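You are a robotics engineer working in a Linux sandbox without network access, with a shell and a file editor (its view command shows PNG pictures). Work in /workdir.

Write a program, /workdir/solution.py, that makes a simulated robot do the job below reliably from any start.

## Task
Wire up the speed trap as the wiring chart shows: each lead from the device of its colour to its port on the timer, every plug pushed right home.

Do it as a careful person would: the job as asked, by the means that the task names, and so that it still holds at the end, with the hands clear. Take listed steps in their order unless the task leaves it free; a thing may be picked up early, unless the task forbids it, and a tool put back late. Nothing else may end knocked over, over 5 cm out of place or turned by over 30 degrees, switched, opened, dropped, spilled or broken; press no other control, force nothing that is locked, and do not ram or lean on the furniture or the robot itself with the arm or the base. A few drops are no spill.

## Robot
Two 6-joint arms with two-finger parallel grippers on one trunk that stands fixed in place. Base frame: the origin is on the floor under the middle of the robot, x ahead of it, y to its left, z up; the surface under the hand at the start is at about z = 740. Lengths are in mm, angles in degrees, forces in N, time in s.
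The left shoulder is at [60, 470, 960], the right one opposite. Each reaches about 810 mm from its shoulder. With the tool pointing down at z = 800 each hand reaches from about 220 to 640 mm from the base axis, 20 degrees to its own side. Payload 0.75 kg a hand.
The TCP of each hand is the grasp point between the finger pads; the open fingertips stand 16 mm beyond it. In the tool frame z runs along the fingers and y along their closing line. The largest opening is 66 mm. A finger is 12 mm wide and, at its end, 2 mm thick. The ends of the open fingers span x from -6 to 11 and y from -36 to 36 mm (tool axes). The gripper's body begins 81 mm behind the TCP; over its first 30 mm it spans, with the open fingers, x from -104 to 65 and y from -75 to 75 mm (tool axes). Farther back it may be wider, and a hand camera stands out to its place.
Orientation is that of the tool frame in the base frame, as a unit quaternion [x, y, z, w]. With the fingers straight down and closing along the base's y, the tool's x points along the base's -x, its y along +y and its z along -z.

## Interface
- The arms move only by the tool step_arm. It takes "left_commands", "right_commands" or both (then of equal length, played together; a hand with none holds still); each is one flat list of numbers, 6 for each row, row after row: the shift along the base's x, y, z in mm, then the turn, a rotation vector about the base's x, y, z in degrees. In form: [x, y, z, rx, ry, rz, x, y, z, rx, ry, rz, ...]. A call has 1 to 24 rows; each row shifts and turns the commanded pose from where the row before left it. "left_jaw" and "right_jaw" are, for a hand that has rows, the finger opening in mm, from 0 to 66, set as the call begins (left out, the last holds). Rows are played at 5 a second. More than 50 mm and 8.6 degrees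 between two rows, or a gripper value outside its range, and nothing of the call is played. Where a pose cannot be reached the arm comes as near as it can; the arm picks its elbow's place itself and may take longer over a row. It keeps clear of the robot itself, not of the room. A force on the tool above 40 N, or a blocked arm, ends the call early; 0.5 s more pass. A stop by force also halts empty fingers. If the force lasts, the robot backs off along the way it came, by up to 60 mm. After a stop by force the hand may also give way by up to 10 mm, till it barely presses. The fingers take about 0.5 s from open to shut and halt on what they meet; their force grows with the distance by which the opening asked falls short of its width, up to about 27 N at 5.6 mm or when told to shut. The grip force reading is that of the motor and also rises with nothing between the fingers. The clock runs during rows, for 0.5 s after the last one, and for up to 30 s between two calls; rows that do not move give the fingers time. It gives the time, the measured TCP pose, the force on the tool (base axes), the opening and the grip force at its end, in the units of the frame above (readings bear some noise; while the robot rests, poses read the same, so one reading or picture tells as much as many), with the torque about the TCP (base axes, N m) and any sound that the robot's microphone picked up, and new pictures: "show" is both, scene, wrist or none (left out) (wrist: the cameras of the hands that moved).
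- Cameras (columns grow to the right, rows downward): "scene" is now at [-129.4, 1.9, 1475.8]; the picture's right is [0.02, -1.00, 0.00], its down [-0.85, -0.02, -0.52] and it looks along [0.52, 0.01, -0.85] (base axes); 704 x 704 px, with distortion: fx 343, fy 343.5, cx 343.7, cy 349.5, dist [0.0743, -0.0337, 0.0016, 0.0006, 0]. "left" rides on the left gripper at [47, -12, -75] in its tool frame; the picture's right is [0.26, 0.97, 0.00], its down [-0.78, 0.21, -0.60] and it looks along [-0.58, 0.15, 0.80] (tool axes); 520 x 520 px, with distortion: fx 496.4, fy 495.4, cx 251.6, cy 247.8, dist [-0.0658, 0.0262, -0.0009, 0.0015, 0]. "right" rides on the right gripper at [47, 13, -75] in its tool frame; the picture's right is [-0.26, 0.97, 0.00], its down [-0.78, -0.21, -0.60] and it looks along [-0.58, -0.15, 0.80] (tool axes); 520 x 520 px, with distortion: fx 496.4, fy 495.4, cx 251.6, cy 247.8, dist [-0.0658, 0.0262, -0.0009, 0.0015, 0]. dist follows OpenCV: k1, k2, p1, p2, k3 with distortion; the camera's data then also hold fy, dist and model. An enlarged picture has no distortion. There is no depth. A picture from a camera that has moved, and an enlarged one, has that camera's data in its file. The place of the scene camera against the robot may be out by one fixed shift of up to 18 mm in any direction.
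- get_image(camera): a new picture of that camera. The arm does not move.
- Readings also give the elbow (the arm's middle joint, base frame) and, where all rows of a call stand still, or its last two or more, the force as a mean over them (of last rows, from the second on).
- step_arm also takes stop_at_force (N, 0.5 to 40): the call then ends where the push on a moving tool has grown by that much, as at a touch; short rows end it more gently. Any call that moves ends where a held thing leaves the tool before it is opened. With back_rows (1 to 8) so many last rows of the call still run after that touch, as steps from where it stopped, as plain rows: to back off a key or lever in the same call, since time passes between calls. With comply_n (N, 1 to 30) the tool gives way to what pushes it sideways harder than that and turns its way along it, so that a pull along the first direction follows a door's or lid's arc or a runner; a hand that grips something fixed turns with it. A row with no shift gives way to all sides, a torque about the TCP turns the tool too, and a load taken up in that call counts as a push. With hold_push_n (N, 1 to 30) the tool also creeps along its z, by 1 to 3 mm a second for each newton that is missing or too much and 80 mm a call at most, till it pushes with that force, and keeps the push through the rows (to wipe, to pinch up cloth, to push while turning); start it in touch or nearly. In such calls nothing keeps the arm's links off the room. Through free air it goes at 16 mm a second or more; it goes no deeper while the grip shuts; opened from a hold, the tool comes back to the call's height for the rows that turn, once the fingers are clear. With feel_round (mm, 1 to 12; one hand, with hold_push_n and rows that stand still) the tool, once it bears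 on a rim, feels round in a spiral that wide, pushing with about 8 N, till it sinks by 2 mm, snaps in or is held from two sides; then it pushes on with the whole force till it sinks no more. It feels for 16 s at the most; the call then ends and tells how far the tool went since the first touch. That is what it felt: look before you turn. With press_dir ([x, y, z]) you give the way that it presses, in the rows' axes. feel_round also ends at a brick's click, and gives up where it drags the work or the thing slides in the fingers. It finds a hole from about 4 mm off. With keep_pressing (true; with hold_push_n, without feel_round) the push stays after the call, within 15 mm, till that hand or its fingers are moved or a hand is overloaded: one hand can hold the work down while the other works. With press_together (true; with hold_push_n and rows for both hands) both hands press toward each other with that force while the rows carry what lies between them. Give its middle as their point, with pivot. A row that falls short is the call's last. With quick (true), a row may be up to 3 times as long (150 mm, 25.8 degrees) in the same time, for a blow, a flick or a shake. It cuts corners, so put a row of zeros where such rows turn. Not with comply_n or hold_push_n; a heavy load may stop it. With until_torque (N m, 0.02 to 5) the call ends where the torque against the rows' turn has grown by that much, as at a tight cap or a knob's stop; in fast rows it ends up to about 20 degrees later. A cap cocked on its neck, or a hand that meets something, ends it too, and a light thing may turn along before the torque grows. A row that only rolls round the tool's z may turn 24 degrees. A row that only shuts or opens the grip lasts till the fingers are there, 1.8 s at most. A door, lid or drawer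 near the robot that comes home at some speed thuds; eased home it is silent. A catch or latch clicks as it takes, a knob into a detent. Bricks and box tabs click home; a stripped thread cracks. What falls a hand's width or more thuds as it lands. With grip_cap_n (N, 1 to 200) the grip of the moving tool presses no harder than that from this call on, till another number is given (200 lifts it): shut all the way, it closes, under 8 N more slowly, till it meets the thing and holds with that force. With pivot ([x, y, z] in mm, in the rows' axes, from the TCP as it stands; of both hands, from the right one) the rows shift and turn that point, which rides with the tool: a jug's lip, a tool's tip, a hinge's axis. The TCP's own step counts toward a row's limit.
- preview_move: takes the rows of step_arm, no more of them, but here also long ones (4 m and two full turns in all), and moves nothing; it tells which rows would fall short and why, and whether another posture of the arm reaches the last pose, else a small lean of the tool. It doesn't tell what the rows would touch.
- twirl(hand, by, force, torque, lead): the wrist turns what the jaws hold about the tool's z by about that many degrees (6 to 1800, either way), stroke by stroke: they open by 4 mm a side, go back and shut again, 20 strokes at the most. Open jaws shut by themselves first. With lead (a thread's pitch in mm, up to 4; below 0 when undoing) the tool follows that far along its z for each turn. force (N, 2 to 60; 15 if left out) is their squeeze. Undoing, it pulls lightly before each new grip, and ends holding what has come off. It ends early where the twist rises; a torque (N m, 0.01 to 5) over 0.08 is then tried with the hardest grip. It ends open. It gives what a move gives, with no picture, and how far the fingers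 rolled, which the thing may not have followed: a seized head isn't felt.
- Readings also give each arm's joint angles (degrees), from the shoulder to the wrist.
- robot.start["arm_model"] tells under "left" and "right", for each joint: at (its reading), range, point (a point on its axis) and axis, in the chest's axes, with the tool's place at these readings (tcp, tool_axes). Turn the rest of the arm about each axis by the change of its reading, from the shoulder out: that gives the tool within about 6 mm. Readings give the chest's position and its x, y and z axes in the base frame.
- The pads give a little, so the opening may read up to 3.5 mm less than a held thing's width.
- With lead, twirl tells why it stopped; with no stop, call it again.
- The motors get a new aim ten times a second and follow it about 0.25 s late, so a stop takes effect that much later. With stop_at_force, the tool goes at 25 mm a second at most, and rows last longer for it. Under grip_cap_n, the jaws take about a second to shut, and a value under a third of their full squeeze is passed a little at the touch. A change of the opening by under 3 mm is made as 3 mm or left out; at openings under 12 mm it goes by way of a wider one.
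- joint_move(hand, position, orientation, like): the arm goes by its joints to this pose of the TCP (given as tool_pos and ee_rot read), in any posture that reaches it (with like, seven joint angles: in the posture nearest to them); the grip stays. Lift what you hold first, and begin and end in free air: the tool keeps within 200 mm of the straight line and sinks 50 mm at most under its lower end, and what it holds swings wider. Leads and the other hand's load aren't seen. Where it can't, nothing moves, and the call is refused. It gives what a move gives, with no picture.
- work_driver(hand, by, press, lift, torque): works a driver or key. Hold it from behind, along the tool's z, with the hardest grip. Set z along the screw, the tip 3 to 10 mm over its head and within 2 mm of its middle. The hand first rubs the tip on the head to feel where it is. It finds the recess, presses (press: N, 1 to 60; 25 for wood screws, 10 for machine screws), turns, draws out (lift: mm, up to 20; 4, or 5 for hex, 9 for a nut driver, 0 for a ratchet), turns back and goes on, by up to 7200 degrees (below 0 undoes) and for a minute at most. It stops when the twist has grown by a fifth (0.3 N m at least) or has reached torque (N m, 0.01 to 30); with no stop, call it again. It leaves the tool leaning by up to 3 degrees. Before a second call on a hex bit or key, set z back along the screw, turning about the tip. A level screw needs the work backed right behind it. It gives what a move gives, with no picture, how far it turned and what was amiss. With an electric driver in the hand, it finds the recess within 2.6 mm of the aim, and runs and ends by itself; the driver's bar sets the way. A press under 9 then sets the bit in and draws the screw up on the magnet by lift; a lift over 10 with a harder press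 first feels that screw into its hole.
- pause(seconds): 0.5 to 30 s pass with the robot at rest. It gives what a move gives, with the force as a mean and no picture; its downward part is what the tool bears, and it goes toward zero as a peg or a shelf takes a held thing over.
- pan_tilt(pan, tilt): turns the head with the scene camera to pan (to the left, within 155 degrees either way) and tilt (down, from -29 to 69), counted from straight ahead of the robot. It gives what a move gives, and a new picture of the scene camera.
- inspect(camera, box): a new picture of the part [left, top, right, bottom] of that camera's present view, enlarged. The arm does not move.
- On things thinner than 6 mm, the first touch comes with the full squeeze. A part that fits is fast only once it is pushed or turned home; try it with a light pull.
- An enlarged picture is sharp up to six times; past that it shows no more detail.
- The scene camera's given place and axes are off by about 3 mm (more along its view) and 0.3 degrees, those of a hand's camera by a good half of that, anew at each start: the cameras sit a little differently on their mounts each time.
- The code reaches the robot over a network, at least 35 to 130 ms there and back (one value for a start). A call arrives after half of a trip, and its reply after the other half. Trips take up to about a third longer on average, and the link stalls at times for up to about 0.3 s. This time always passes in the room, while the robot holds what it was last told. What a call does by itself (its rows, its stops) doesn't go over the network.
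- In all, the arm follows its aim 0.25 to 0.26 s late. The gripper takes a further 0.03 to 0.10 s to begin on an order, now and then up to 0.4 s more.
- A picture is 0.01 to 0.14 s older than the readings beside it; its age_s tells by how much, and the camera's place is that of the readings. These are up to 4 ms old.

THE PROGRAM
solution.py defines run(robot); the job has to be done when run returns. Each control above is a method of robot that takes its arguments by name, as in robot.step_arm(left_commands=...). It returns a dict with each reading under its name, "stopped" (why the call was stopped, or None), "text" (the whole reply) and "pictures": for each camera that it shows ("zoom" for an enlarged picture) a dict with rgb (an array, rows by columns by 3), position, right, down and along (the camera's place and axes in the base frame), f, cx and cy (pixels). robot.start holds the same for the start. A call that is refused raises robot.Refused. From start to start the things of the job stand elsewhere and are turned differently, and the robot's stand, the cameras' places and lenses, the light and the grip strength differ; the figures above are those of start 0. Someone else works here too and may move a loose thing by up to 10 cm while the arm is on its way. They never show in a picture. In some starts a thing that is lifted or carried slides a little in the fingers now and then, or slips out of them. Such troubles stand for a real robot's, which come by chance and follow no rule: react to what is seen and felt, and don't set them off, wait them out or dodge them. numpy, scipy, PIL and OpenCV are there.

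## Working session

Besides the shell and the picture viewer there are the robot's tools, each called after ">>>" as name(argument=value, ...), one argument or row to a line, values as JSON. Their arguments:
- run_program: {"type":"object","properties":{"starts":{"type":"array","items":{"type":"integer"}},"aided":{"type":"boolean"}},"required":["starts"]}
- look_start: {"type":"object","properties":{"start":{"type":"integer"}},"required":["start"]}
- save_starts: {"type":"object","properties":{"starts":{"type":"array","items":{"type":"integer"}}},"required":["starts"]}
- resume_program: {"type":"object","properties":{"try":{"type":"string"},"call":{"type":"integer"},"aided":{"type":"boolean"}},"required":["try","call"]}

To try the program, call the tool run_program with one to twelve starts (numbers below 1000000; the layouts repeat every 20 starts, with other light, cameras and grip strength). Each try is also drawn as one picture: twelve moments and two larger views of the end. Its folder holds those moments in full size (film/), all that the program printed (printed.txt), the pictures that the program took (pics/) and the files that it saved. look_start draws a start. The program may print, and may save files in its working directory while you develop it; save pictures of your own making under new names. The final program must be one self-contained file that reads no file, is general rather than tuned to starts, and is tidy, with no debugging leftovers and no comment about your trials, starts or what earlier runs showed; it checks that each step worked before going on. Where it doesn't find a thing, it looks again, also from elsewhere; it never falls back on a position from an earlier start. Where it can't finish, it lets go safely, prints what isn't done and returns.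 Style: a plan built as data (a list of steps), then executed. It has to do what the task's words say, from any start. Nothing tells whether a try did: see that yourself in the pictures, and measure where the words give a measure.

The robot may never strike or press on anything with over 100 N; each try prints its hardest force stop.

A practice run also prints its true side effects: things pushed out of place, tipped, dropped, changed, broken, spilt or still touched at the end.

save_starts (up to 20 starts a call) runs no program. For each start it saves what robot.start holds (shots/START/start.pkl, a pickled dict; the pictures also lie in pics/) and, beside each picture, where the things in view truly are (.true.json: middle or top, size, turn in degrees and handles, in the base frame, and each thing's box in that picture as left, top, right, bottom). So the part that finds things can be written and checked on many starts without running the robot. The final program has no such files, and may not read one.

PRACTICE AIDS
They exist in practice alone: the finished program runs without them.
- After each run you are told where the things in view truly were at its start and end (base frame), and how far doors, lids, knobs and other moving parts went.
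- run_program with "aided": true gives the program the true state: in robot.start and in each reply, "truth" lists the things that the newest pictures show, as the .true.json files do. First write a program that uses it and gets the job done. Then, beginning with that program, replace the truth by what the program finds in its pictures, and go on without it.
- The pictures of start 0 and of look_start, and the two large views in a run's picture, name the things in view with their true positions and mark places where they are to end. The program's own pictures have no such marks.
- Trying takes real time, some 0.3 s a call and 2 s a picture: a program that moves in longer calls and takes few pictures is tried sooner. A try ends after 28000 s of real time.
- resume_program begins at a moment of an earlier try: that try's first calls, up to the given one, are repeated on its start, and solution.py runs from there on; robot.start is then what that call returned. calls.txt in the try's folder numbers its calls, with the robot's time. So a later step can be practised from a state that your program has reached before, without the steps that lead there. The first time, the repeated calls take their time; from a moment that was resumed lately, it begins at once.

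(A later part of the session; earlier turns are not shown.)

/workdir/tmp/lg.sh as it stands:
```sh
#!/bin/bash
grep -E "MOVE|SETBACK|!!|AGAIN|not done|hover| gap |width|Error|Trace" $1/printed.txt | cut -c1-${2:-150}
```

View /workdir/tmp/b.png

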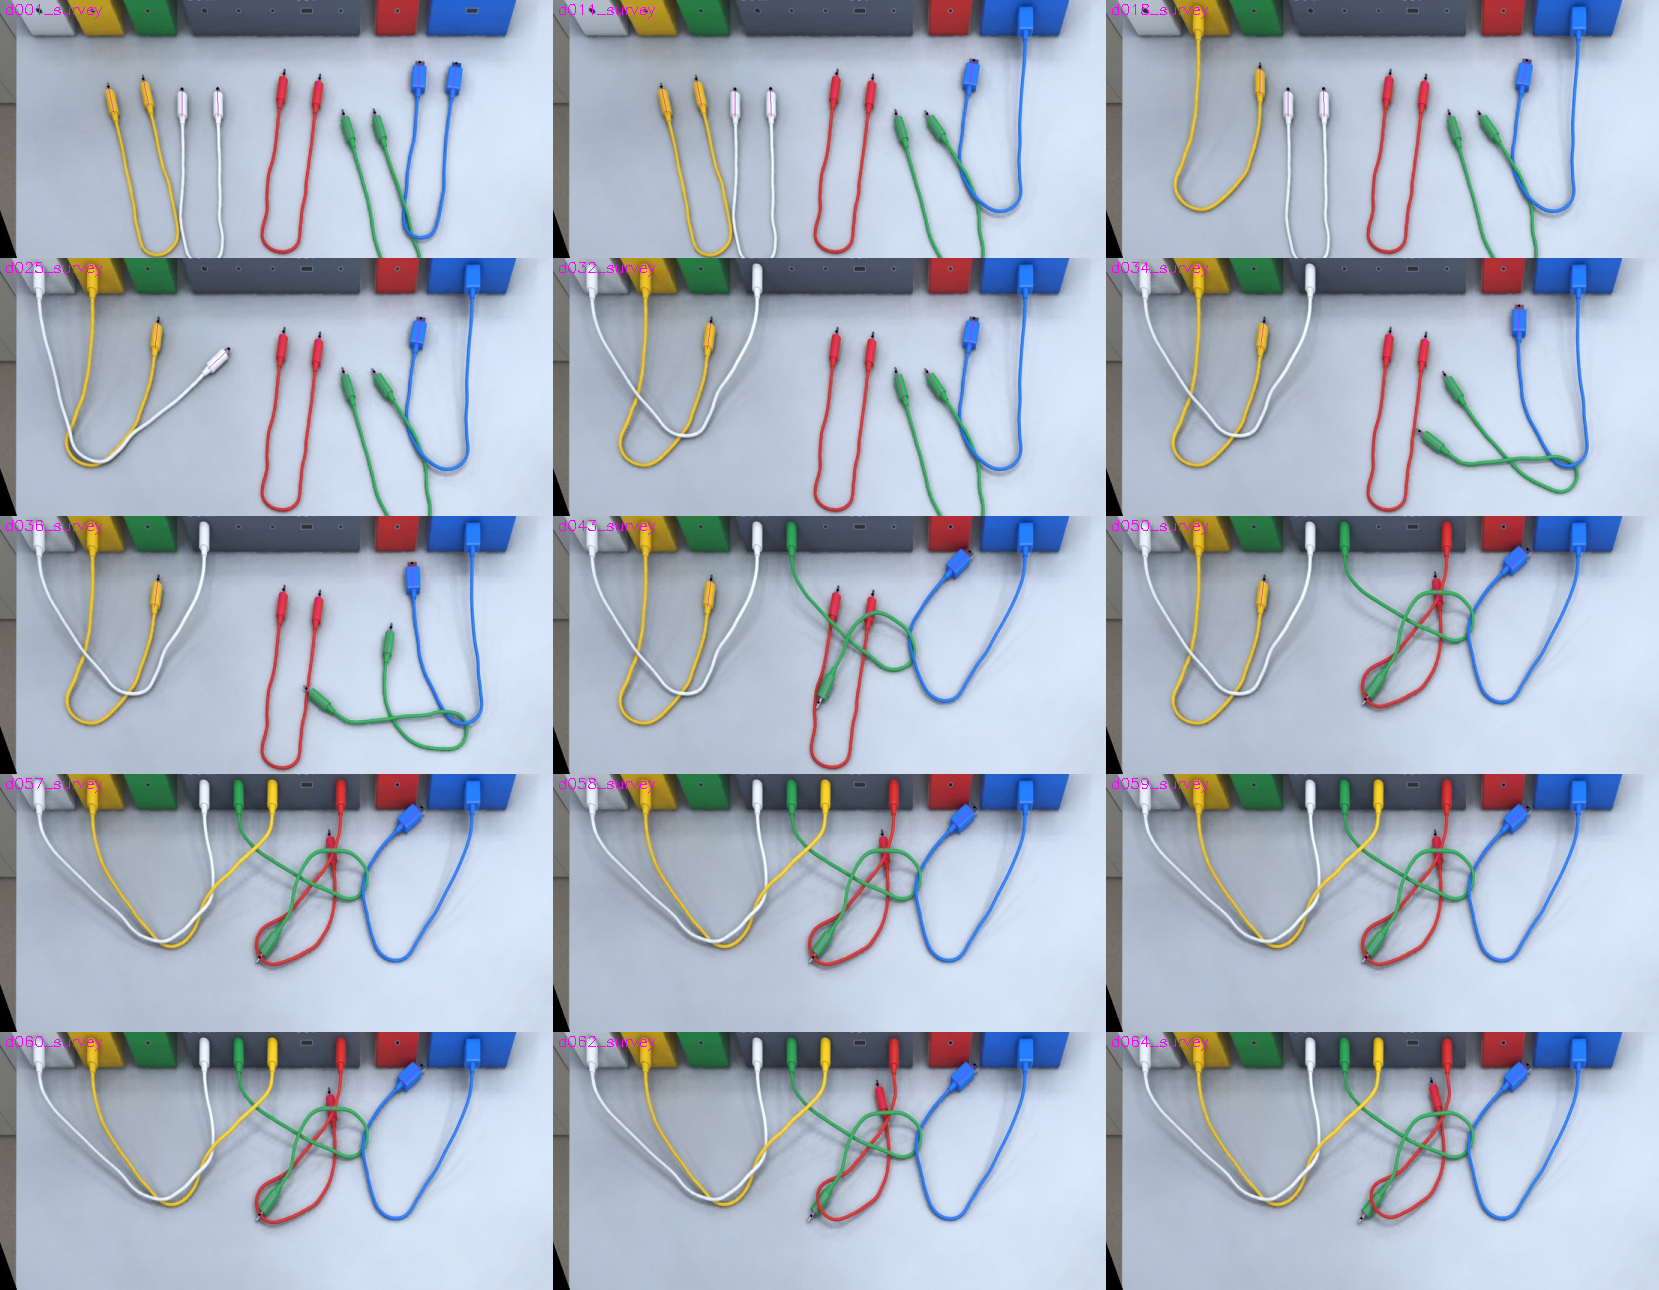

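View /workdir/tmp/a.png

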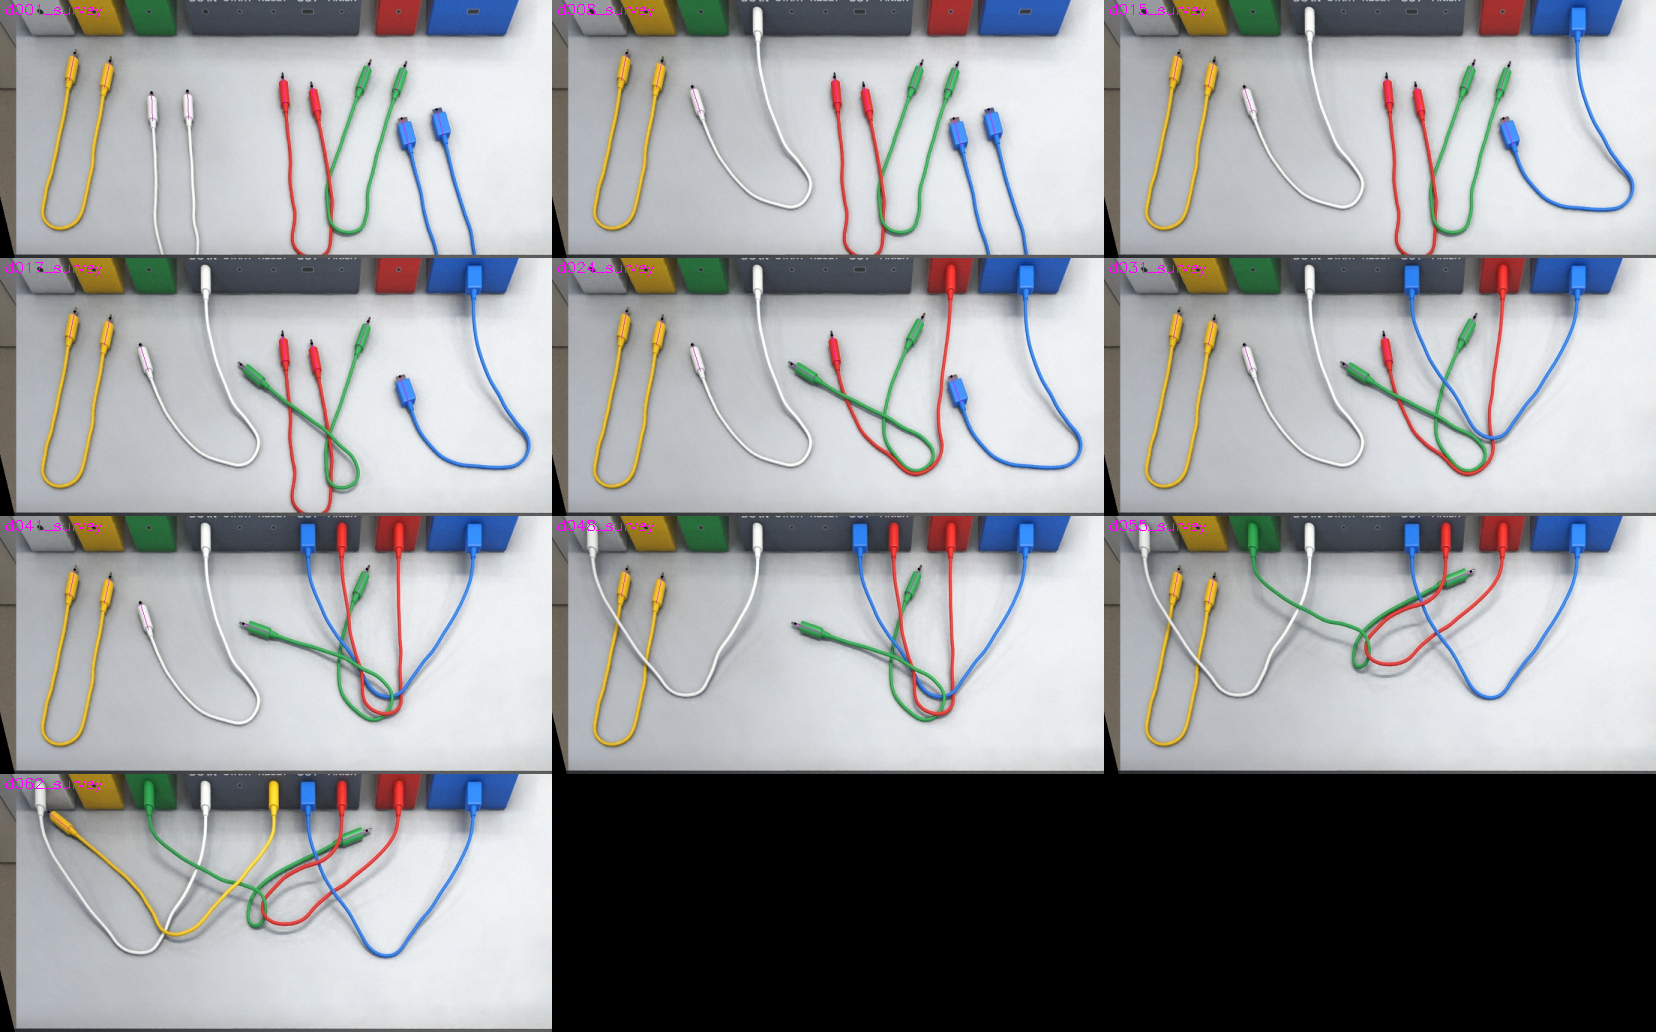

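```bash
cd /workdir; awk '$1>=316 && $1<=403' runs/024_start0/printed.txt | cut -c1-190 | sed 's/anch.*//' ; tmp/lg.sh runs/024_start4 110 | grep -E "MOVE|SETB|AGAIN|gap|!!" | head -48
```

```text
 316.6   width 10.6
 325.9   learn 5 [ 0.51 -0.17 -0.17 -1.47  0.21  2.09 11.36  2.02 -6.59]
 328.7   approach (-21, -18) [-17.42  -0.86   0.6 ] [-0.13 -0.27 -0.31] [-4.4  1.9  0.8]
 328.7   measure d033 n 1 q [0.71, 0.55] sup [0.69 0.65 0.   0.81 0.82 0.79] moved [ 0.7   0.23 -2.1   0.06  0.07  0.02] tip [-16.72  -0.62  -1.52] [-0.07 -0.2  -0.29] 
 331.9   approach (-14, -11) [-10.38   0.64   0.11] [ 0.17 -0.13 -0.03] [-2.4  1.8 -0.1]
 331.9   measure d034 n 1 q [0.67, 0.53] sup [0.7  0.58 0.   0.8  0.82 0.78] moved [ 0.35  0.26 -0.07  0.06  0.22  0.42] tip [-10.04   1.    -0.02] [0.23 0.09 0.39] 
 337.1   approach (-7, -4, -1.5) [-0.3   0.15  0.49] [-0.24 -0.16 -0.15] [-4.3  2.1  0.6]
 338.9   approach (3,) [ 2.59 -0.35 -0.03] [ 0.11  0.2  -0.09] [-4.5  2.2  1.6]
 340.2   push 3 [ 3.73 -0.32 -0.09] [0.15 0.12 0.13] [-7.4  3.   1.9] 10.6
 341.6   push 6 [ 4.92 -0.12  0.39] [ 0.23  0.13 -0.41] [-8.9  1.4 -1. ] 10.6
 342.8   push 8 [ 7.69 -0.03  0.47] [ 0.13 -0.21 -0.53] [-6.4  1.2 -2. ] 10.6
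 342.8   measure d035 n 21 q [] sup [0.6  0.29 0.   0.8  0.55 0.78] moved [-0.05 -0.62  1.42 -0.02  0.23 -0.71] tip [ 7.64 -0.82  1.83] [ 0.1   0.02 -1.24] 
 349.2   approach (-21, -18) [-17.77  -1.06  -0.39] [-0.12 -0.14 -0.15] [-4.3  2.1  1.5]
 349.2   measure d036 n 1 q [0.7, 0.55] sup [0.69 0.66 0.   0.81 0.82 0.79] moved [-0.52  0.15 -1.44  0.04  0.08 -0.03] tip [-18.29  -0.92  -1.85] [-0.09 -0.06 -0.18] 
 352.4   approach (-14, -11) [-11.55  -0.79   0.61] [ 0.34  0.02 -0.07] [-3.7  2.6  0.4]
 352.4   measure d037 n 1 q [0.69, 0.55] sup [0.7  0.61 0.   0.79 0.84 0.78] moved [ 0.33  0.45 -0.04  0.06  0.12  0.39] tip [-11.22  -0.25   0.53] [0.39 0.14 0.32] 
 357.5   approach (-7, -4, -1.5) [-1.06  0.02  0.52] [-0.14  0.09 -0.07] [-3.9  2.5  0.8]
 359.3   approach (3,) [ 2.4  -0.2   0.15] [ 0.25 -0.06 -0.18] [-4.7  2.6  1.4]
 360.5   push 3 [ 3.37 -0.26 -0.07] [ 0.08 -0.07 -0.31] [-5.  -0.4  1.2] 10.6
 362.0   push 6 [4.21 0.08 0.27] [ 0.14 -0.16 -0.41] [-6.4  1.   0.1] 10.6
 363.2   push 8 [ 5.21 -0.06  0.41] [ 0.07 -0.22 -0.45] [-6.4  0.2 -2. ] 10.6
 363.2   measure d038 n 21 q [] sup [0.54 0.29 0.   0.81 0.49 0.8 ] moved [ 0.91 -0.71  1.24  0.23 -0.68 -0.92] tip [ 6.12 -0.99  1.81] [ 0.3  -0.9  -1.38] 
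 369.6   approach (-21, -18) [-19.03  -0.34   0.16] [-0.07 -0.03 -0.23] [-3.6  1.9  1.1]
 369.6   measure d039 n 1 q [0.69, 0.57] sup [0.69 0.7  0.   0.78 0.83 0.79] moved [-1.26  0.28 -1.34  0.04  0.9   0.29] tip [-20.3    0.01  -1.4 ] [-0.03  0.87  0.05] 
 372.8   approach (-14, -11) [-12.37   0.81  -0.76] [-0.01 -0.02  0.07] [-2.2  0.   1.9]
 372.8   measure d040 n 1 q [0.65, 0.56] sup [0.69 0.57 0.   0.78 0.83 0.82] moved [ 0.18  0.22 -0.03  0.04  0.11  0.29] tip [-12.19   1.1   -0.81] [0.03 0.09 0.36] 
 377.8   approach (-7, -4, -1.5) [-0.91  0.82  0.17] [ 0.25 -0.13 -0.08] [-3.7  1.6  0.5]
 385.5   approach (-7, -4, -1.5) [-1.76  0.05 -0.04] [ 0.08  0.25 -0.26] [-2.9  1.5  1.5]
 387.4   approach (3,) [ 1.75 -0.21 -0.07] [ 0.08  0.16 -0.14] [-2.7  1.1  0.8]
 388.6   push 3 [ 2.78 -0.14  0.37] [ 0.15  0.08 -0.21] [-5.6  0.2 -0.2] 10.6
 390.0   push 6 [ 4.16 -0.32  0.38] [ 0.23 -0.13 -0.22] [-8.5  0.9 -0.6] 10.6
 391.2   push 8 [ 6.3  -0.23  0.3 ] [ 0.11 -0.4  -0.33] [-6.6 -0.2 -3.1] 10.6
 391.2   measure d041 n 21 q [] sup [0.63 0.31 0.   0.78 0.57 0.74] moved [ 0.2  -0.22  0.89 -0.03  0.14 -0.04] tip [ 6.5  -0.46  1.16] [ 0.08 -0.26 -0.37] 
 393.6   push 11 [ 9.29 -0.33  1.19] [ 0.15 -0.28 -0.48] [-15.8   2.2   1.5] 10.6
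 395.1   push 14 [14.43 -0.2   1.35] [ 0.03 -0.59 -0.46] [-12.3   0.3  -1.5] 10.6
 396.8   push 17 [14.76 -0.38  0.62] [ 0.1   0.32 -0.36] [-26.4   3.8   4.6] 10.6
 398.0   push 19 [15.04 -0.28  0.48] [ 0.15  0.41 -0.19] [-28.2   3.7   3.1] 10.6
 398.0   measure d042 n 21 q [] sup [0.67 0.56 0.   0.63 0.34 0.  ] moved [-1.04  0.31 -0.09  0.02 -0.52  0.47] tip [14.    0.13  0.52] [ 0.17 -0.1   0.28] 
 402.5   gap d043 -0.7806163520792636 [[0.79 0.64 0.  ]]
  16.5 MOVE plug blue DISPLAY right tilt 18 roll 0 cost 0.0 [ -81.03 -209.44] yaw -2
  25.5   hover d002 Grip(back=18, gaps=(6.5, 6.5), cost=0.0) clear 0.76 z 4.4 moved [ 1.05 -0.02]
  66.7   gap d007 -1.0012643238062677 [[0.82 0.6  0.  ]]
  72.5 MOVE plug white timer DC IN left tilt 18 roll 0 cost 0.0 [-74.01  93.9 ] yaw 13
  79.8   hover d009 Grip(back=18, gaps=(6.5, 6.5), cost=0.0) clear 0.72 z 5.5 moved [ 0.35 -0.14]
 164.9   gap d017 -0.9152896202363109 [[0.54 0.79 0.  ]]
 170.8 MOVE plug green timer START left tilt 18 roll 0 cost 1.5 [-89.38 -95.91] yaw -10
 179.0   hover d019 Grip(back=18, gaps=(6.5, 6.5), cost=0.0) clear 0.62 z 4.9 moved [0.65 0.08]
 239.1   gap d024 -2.3934458383941024 [[0.8  0.85 0.  ]]
 244.8 MOVE plug red timer FINISH left tilt 18 roll 0 cost 1.9 [-106.42   42.59] yaw 11
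 252.0   hover d026 Grip(back=18, gaps=(6.5, 6.5), cost=0.0) clear 0.44 z 5.2 moved [ 0.14 -0.36]
 316.9   !! stopped left stopped in row 3 (left hand): the arm was blocked; the commanded pose is now the meas
 324.6   !! stopped left stopped in row 10 (left hand): the arm was blocked; the commanded pose is now the mea
 332.4   !! stopped left stopped in row 10 (left hand): the arm was blocked; the commanded pose is now the mea
 336.1   gap d030 1.8659337178557946 [[0.8  0.84 0.  ]]
 336.1   PUSH AGAIN (18, np.float64(1.8659337178557946))
 352.2   !! stopped left stopped in row 7 (left hand): the arm was blocked; the commanded pose is now the meas
 359.8   !! stopped left stopped in row 9 (left hand): the arm was blocked; the commanded pose is now the meas
 363.5   gap d031 1.5912957005367474 [[0.8  0.82 0.  ]]
 363.5   PUSH AGAIN (18, np.float64(1.5912957005367474))
 379.1   !! stopped left stopped in row 8 (left hand): the arm was blocked; the commanded pose is now the meas
 386.7   !! stopped left stopped in row 9 (left hand): the arm was blocked; the commanded pose is now the meas
 390.1   gap d032 1.5007168120909 [[0.78 0.83 0.  ]]
SETBACK the plug in timer FINISH does not go home
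 406.4   gap d034 3.3145362111001893 [[0.79 0.91 0.  ]]
 406.4   PUSH AGAIN (18, np.float64(3.3145362111001893))
 428.0   !! stopped left stopped in row 8 (left hand): the arm was blocked; the commanded pose is now the meas
 435.5   !! stopped left stopped in row 9 (left hand): the arm was blocked; the commanded pose is now the meas
 439.2   gap d035 3.4328140185033713 [[0.78 0.9  0.  ]]
 439.2   PUSH AGAIN (18, np.float64(3.4328140185033713))
 454.5   !! stopped left stopped in row 7 (left hand): the arm was blocked; the commanded pose is now the meas
 462.0   !! stopped left stopped in row 9 (left hand): the arm was blocked; the commanded pose is now the meas
 465.5   gap d036 3.0313740248264045 [[0.77 0.91 0.  ]]
SETBACK the plug in timer FINISH does not go home
 482.4   gap d038 3.3918542267687704 [[0.77 0.94 0.  ]]
 482.4   PUSH AGAIN (18, np.float64(3.3918542267687704))
 503.9   !! stopped left stopped in row 6 (left hand): the arm was blocked; the commanded pose is now the meas
 511.6   !! stopped left stopped in row 9 (left hand): the arm was blocked; the commanded pose is now the meas
 515.2   gap d039 2.6304764833825045 [[0.68 0.87 0.  ]]
 515.2   PUSH AGAIN (18, np.float64(2.6304764833825045))
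 530.5   !! stopped left stopped in row 7 (left hand): the arm was blocked; the commanded pose is now the meas
 538.1   !! stopped left stopped in row 9 (left hand): the arm was blocked; the commanded pose is now the meas
 541.5   gap d040 2.1597348303354886 [[0.62 0.84 0.  ]]
SETBACK the plug in timer FINISH does not go home
 558.7   gap d042 3.1415926502961424 [[0.56 0.88 0.  ]]
 558.7   PUSH AGAIN (18, np.float64(3.1415926502961424))
 580.4   !! stopped left stopped in row 7 (left hand): the arm was blocked; the commanded pose is now the meas
 588.0   !! stopped left stopped in row 9 (left hand): the arm was blocked; the commanded pose is now the meas
```

```bash
cd /workdir; ls; wc -l src/*.py; cat build.sh
```

```text
build.sh
dev
pics
runs
shots
solution.py
src
start0
tmp
  100 src/a_head.py
   85 src/b_view.py
  168 src/c_panel.py
   79 src/d_locate.py
  163 src/e_plug.py
  238 src/f_arm.py
  144 src/g_table.py
  161 src/h_hand.py
  256 src/i_job.py
   29 src/j_run.py
 1423 total
#!/bin/bash
# build.sh [clean]: dev/core.py always; solution.py with the trace unless "clean"
cd /workdir; cat src/*.py > dev/core.py
if [ "$1" = clean ]; then cp dev/core.py solution.py; else cat dev/core.py dev/trace.py > solution.py; fi
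```

```bash
cd /workdir; cat src/a_head.py src/b_view.py src/c_panel.py
```

```text
"""Wires up the speed trap: each lead from the device of its colour to its port on the timer.

The head camera finds the ports and the plugs. One hand takes a plug; its own camera and that of
the other hand, which watches from the side, guide the pin into the port and show when it is home.
Lengths are in mm, angles in degrees, forces in N.
"""
import math
from dataclasses import dataclass, field

import cv2
import numpy as np
from scipy import ndimage
from scipy.optimize import least_squares
from scipy.spatial.transform import Rotation

# The wiring chart: colour of the lead, its device, its port on the timer, kind of plug.
CHART = [
    ("white", "POWER", "timer DC IN", "barrel"),
    ("green", "START", "timer START", "jack"),
    ("yellow", "RESET", "timer RESET", "jack"),
    ("blue", "DISPLAY", "timer OUT", "flat"),
    ("red", "FINISH", "timer FINISH", "jack"),
]
KIND = {colour: kind for colour, _, _, kind in CHART}
HUES = {"yellow": 49, "green": 138, "blue": 217, "red": 358}

# Sizes of the kit. The timer's ports run from left to right in the order of the chart's rows.
TABLE_Z = 740.0
PORT_HEIGHT = 34.0
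TIMER_PITCH = 42.0
HOLE = {"jack": (2.3, 2.3), "barrel": (3.3, 3.3), "flat": (6.55, 2.8)}
RING_WIDTH = 0.75

UP = np.array([0.0, 0.0, 1.0])


class Setback(Exception):
    """A step did not work out."""


# ---------------------------------------------------------------- geometry

def turn(vector):
    return Rotation.from_rotvec(np.radians(vector)).as_matrix()


def turn_of(matrix):
    return np.degrees(Rotation.from_matrix(matrix).as_rotvec())


def unit(vector):
    vector = np.asarray(vector, float)
    return vector / np.linalg.norm(vector, axis=-1, keepdims=True)


def squared_up(matrix):
    u, _, vt = np.linalg.svd(np.asarray(matrix, float))
    return u @ vt


def heading(vector):
    return math.degrees(math.atan2(vector[1], vector[0]))


def wrapped(angle):
    return (angle + 180.0) % 360.0 - 180.0


@dataclass
class Pose:
    p: np.ndarray
    R: np.ndarray

    def __matmul__(self, other):
        return Pose(self.p + self.R @ other.p, self.R @ other.R)

    def inverse(self):
        return Pose(-self.R.T @ self.p, self.R.T)

    def place(self, points):
        return np.asarray(points, float) @ self.R.T + self.p

    def local(self, points):
        return (np.asarray(points, float) - self.p) @ self.R

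    def shifted(self, shift):
        return Pose(self.p + shift, self.R)

    def nudged(self, change):
        """Shifted by change[:3] and turned about its own origin by change[3:], in the outer axes."""
        return Pose(self.p + change[:3], turn(change[3:]) @ self.R)

    def change_to(self, other):
        return np.r_[other.p - self.p, turn_of(other.R @ self.R.T)]


def level_pose(point, yaw):
    return Pose(np.array(point, float), turn([0, 0, yaw]))


# ---------------------------------------------------------------- pictures

class View:
    """A picture with its lens and the pose of its camera."""

    def __init__(self, picture):
        self.rgb = picture["rgb"].astype(np.float32)
        axes = np.array([picture["right"], picture["down"], picture["along"]], float).T
        self.pose = Pose(np.array(picture["position"], float), squared_up(axes))
        self.focal = np.array([picture["f"], picture.get("fy", picture["f"])], float)
        self.centre = np.array([picture["cx"], picture["cy"]], float)
        self.dist = np.array(picture.get("dist", np.zeros(5)), float)
        self.size = np.array(self.rgb.shape[1::-1])

    def pixels(self, points, pose=None):
        local = (pose or self.pose).local(points)
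        depth = np.maximum(local[..., 2], 1.0)
        x, y = np.clip(local[..., 0] / depth, -1.5, 1.5), np.clip(local[..., 1] / depth, -1.5, 1.5)
        k1, k2, p1, p2, k3 = self.dist
        r2 = x * x + y * y
        gain = 1 + r2 * (k1 + r2 * (k2 + r2 * k3))
        bent = np.stack([x * gain + 2 * p1 * x * y + p2 * (r2 + 2 * x * x),
                         y * gain + 2 * p2 * x * y + p1 * (r2 + 2 * y * y)], -1)
        return bent * self.focal + self.centre

    def rays(self, pixels):
        lens = np.array([[self.focal[0], 0, self.centre[0]], [0, self.focal[1], self.centre[1]], [0, 0, 1]])
        flat = cv2.undistortPoints(np.asarray(pixels, float).reshape(-1, 1, 2), lens, self.dist).reshape(-1, 2)
        return (np.c_[flat, np.ones(len(flat))] @ self.pose.R.T).reshape(np.shape(pixels)[:-1] + (3,))

    def at_height(self, pixels, z):
        rays = self.rays(pixels)
        return self.pose.p + rays * ((z - self.pose.p[2]) / rays[..., 2:])

    def shows(self, pixels, margin=2):
        return np.all((pixels >= margin) & (pixels <= self.size - 1 - margin), axis=-1)

    def pixels_per_mm(self, point):
        return self.focal[0] / max(self.pose.local(point)[2], 1.0)

    def colours(self, points):
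        """The colours seen at a grid of points, and where the grid lies in the picture."""
        pixels = self.pixels(points)
        return sampled(self.rgb, pixels), self.shows(pixels)


def sampled(image, pixels):
    pixels = pixels.astype(np.float32)
    return cv2.remap(image, pixels[..., 0], pixels[..., 1], cv2.INTER_LINEAR, borderMode=cv2.BORDER_REPLICATE)


def blurred(image, sigma):
    return cv2.GaussianBlur(image, (0, 0), sigma)


def grid(origin, across, down, width, height):
    return origin + np.arange(width)[None, :, None] * across + np.arange(height)[:, None, None] * down


def colour_mask(rgb, colour):
    hue, saturation, value = cv2.split(cv2.cvtColor(np.asarray(rgb, np.float32) / 255, cv2.COLOR_RGB2HSV))
    if colour == "white":
        return (saturation < 0.33) & (value > 0.38)
    least = 0.52 if colour == "blue" else 0.38
    return (np.abs(wrapped(hue - HUES[colour])) < 26) & (saturation > least) & (value > 0.12)


def peak(score):
    """The place (column, row) of the highest score, to a fraction of a pixel, and that score."""
    row, column = np.unravel_index(np.argmax(score), score.shape)
    padded = np.pad(score, 1, mode="reflect")[row:row + 3, column:column + 3]

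    def fraction(a, b, c):
        return 0.5 * (c - a) / max(2 * b - a - c, 1e-9)

    return np.array([column + fraction(*padded[1]), row + fraction(*padded[:, 1])]), float(score[row, column])


def peaks(score, least, spacing):
    """The local tops as (score, column, row), the highest first."""
    labels, count = ndimage.label((score == ndimage.maximum_filter(score, spacing)) & (score > least))
    tops = ndimage.maximum_position(score, labels, np.arange(1, count + 1))
    return sorted(((float(score[row, column]), column, row) for row, column in tops), reverse=True)


# ---------------------------------------------------------------- the ports

def hole_distance(kind, u, v):
    """How far points lie outside the rim of a port's hole."""
    half_width, half_height = HOLE[kind]
    if kind == "flat":
        return np.maximum(np.abs(u) - half_width, np.abs(v) - half_height)
    return np.hypot(u, v) - half_width


def port_scores(image, kind, scale, quiet):
    """How well each place of a flattened picture shows a dark hole of this kind in a plain face."""
    grey = np.log(blurred(image.mean(-1), 0.22 * scale) + 20)
    down, across = np.gradient(grey * scale)
    strength = np.hypot(across, down) + 0.12
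    reach = math.ceil((HOLE[kind][0] + 5) * scale)
    v, u = np.mgrid[-reach:reach + 1, -reach:reach + 1] / scale
    outside = hole_distance(kind, u, v)
    outward_v, outward_u = np.gradient(outside * scale)
    rim = np.exp(-0.5 * (outside / 0.2) ** 2)
    plain = ((outside > 1.8) & (outside < 4.5)) | (outside < -1.1)
    score = cv2.filter2D(across / strength, -1, rim * outward_u / rim.sum())
    score += cv2.filter2D(down / strength, -1, rim * outward_v / rim.sum())
    return score - quiet * cv2.filter2D(1 - 0.12 / strength, -1, plain / plain.sum())


def face_patch(view, frame, half_width, half_height, scale):
    """The part of the devices' front plane round the frame's origin, flattened."""
    nu, nv = round(half_width * scale), round(half_height * scale)
    across, down = -frame.R[:, 1] / scale, -frame.R[:, 2] / scale
    points = grid(frame.p - nu * across - nv * down, across, down, 2 * nu + 1, 2 * nv + 1)
    return (*view.colours(points), points)


def locate_port(view, frame, kind, reach, quiet=0.4):
    """Where the view shows a port within reach of the frame's origin, and how well."""
    scale, rim = 8, HOLE[kind][0] + 5
    image, shown, points = face_patch(view, frame, reach + rim, reach + rim, scale)
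    cut = round(rim * scale)
    inner = slice(cut, -cut)
    score = np.where(shown, port_scores(image, kind, scale, quiet), -1)[inner, inner]
    (column, row), quality = peak(score)
    return points[cut, cut] - (column * frame.R[:, 1] + row * frame.R[:, 2]) / scale, quality


@dataclass
class Port:
    name: str
    colour: str
    frame: Pose
    label: np.ndarray = field(default=None, repr=False)

    @property
    def kind(self):
        return KIND[self.colour]


LABEL_RISE, LABEL_HALF, LABEL_SCALE = 21.0, (18.0, 10.0), 3


class Panel:
    """The fronts of the devices. Its x runs into the ports, its y to the left along the row."""

    def __init__(self, ports):
        self.ports = {port.name: port for port in ports}
        middle = self.ports[CHART[len(CHART) // 2][2]].frame
        self.frame = middle.shifted(-PORT_HEIGHT * UP)
        self.table = self.frame.p[2]
        self.inward, self.left = middle.R[:, 0], middle.R[:, 1]
        self.yaw = heading(self.inward)
        self.span = [f(self.frame.local(port.frame.p)[1] for port in ports) for f in (min, max)]


def rough_row(view):
    """The two ends of the row of devices, from the coloured boxes in a wide picture."""
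    points = grid(np.array([760.0, 700.0, TABLE_Z + 50]), np.array([0, -2.0, 0]), np.array([-2.0, 0, 0]), 700, 230)
    image, shown = view.colours(points)
    boxes = []
    for colour in ("yellow", "blue"):
        mask = (colour_mask(image, colour) & shown).astype(np.uint8)
        for operation, size in ((cv2.MORPH_CLOSE, 7), (cv2.MORPH_OPEN, 15), (cv2.MORPH_CLOSE, 31)):
            mask = cv2.morphologyEx(mask, operation, np.ones((size, size)))
        labels, count = ndimage.label(mask)
        if count == 0:
            raise Setback(f"the {colour} device is not in sight")
        spots = points[labels == 1 + np.argmax(np.bincount(labels.ravel())[1:])]
        boxes.append([np.percentile(spots[:, 0], 5) + 25, spots[:, 1].mean(), TABLE_Z + PORT_HEIGHT])
    left, right = sorted(np.array(boxes), key=lambda point: -point[1])
    along = unit(left - right)
    return left + 110 * along, right - 70 * along


def port_candidates(view, frame):
    """Dark holes on the plane through the frame: (quality, kind, pixel, colour round it)."""
    scale = 4
    image, shown, points = face_patch(view, frame, 200, 70, scale)
    shown = ndimage.binary_erosion(shown, iterations=5 * scale)
    scores = np.array([port_scores(image, kind, scale, 1.0) for kind in HOLE])
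    found = []
    for quality, column, row in peaks(np.where(shown, scores.max(0), 0), 0.15, 12 * scale)[:12]:
        kind = list(HOLE)[np.argmax(scores[:, row, column])]
        spot, _ = locate_port(view, Pose(points[row, column], frame.R), kind, 1.0)
        below, _, _ = face_patch(view, Pose(spot - 9 * UP, frame.R), 8, 3, 1)
        found.append((quality, kind, view.pixels(spot), np.median(below, axis=(0, 1))))
    return found


def face_colour(rgb):
    return next((colour for colour in HUES if colour_mask([[rgb]], colour).all()), "plain")


def find_panel(views, left, right):
    """The ten ports from enlarged pictures of the row between two rough ends."""
    axes = turn([0, 0, heading(left - right) - 90])
    height = TABLE_Z + PORT_HEIGHT
    found = []
    for view in views:
        middle = view.at_height(view.size / 2, height)
        origin = right + axes[:, 1] * ((middle - right) @ axes[:, 1])
        for quality, kind, pixel, rgb in port_candidates(view, Pose(origin, axes)):
            found.append(dict(quality=quality, kind=kind, spot=view.at_height(pixel, height), rgb=rgb,
                              face=face_colour(rgb)))
    holes = []
    for hole in sorted(found, key=lambda hole: -hole["quality"]):
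        if all(np.linalg.norm(hole["spot"] - other["spot"]) > 8 for other in holes):
            holes.append(hole)

    def in_line(a, b):
        normal = np.cross(unit(a["spot"] - b["spot"]), UP)
        return [hole for hole in holes if abs((hole["spot"] - a["spot"]) @ normal) < 2]

    lines = [in_line(a, b) for i, a in enumerate(holes) for b in holes[:i]]
    row = max(lines, key=lambda line: sum(hole["quality"] for hole in line), default=[])
    row.sort(key=lambda hole: -hole["spot"] @ axes[:, 1])
    plain = [hole for hole in row if hole["face"] == "plain"]
    timer = None
    for first in range(len(plain) - len(CHART) + 1):
        run = plain[first:first + len(CHART)]
        gaps = np.linalg.norm(np.diff([hole["spot"] for hole in run], axis=0), axis=1)
        if [hole["kind"] for hole in run] == [kind for *_, kind in CHART] and np.all(np.abs(gaps - TIMER_PITCH) < 3):
            timer = run
    if timer is None:
        raise Setback("the timer's ports are not in sight")

    chosen = []
    for (colour, device, timer_port, kind), hole in zip(CHART, timer):
        own = [other for other in row if other["kind"] == kind and not any(other is taken for taken in timer)
               and other["face"] == (colour if colour in HUES else "plain")]
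        if not own:
            raise Setback(f"the port of {device} is not in sight")
        chosen += [(timer_port, colour, hole), (device, colour, max(own, key=lambda other: other["quality"]))]

    eye = views[0].pose.p
    gain = TIMER_PITCH * (len(timer) - 1) / np.linalg.norm(timer[0]["spot"] - timer[-1]["spot"])
    spots = eye + gain * (np.array([hole["spot"] for *_, hole in chosen]) - eye)
    middle = spots.mean(0)
    along = np.linalg.svd(spots - middle)[2][0]
    along *= np.sign(along @ axes[:, 1])
    axes = turn([0, 0, heading(along) - 90])
    ports = []
    for (name, colour, _), spot in zip(chosen, spots):
        frame = Pose(middle + along * ((spot - middle) @ along), axes)
        points = face_patch(views[0], frame.shifted(LABEL_RISE * UP), *LABEL_HALF, LABEL_SCALE)[2]
        best = min(views, key=lambda view: np.abs(view.pixels(frame.p) - view.size / 2).max())
        ports.append(Port(name, colour, frame, best.colours(points)[0].mean(-1)))
    return Panel(ports)
```

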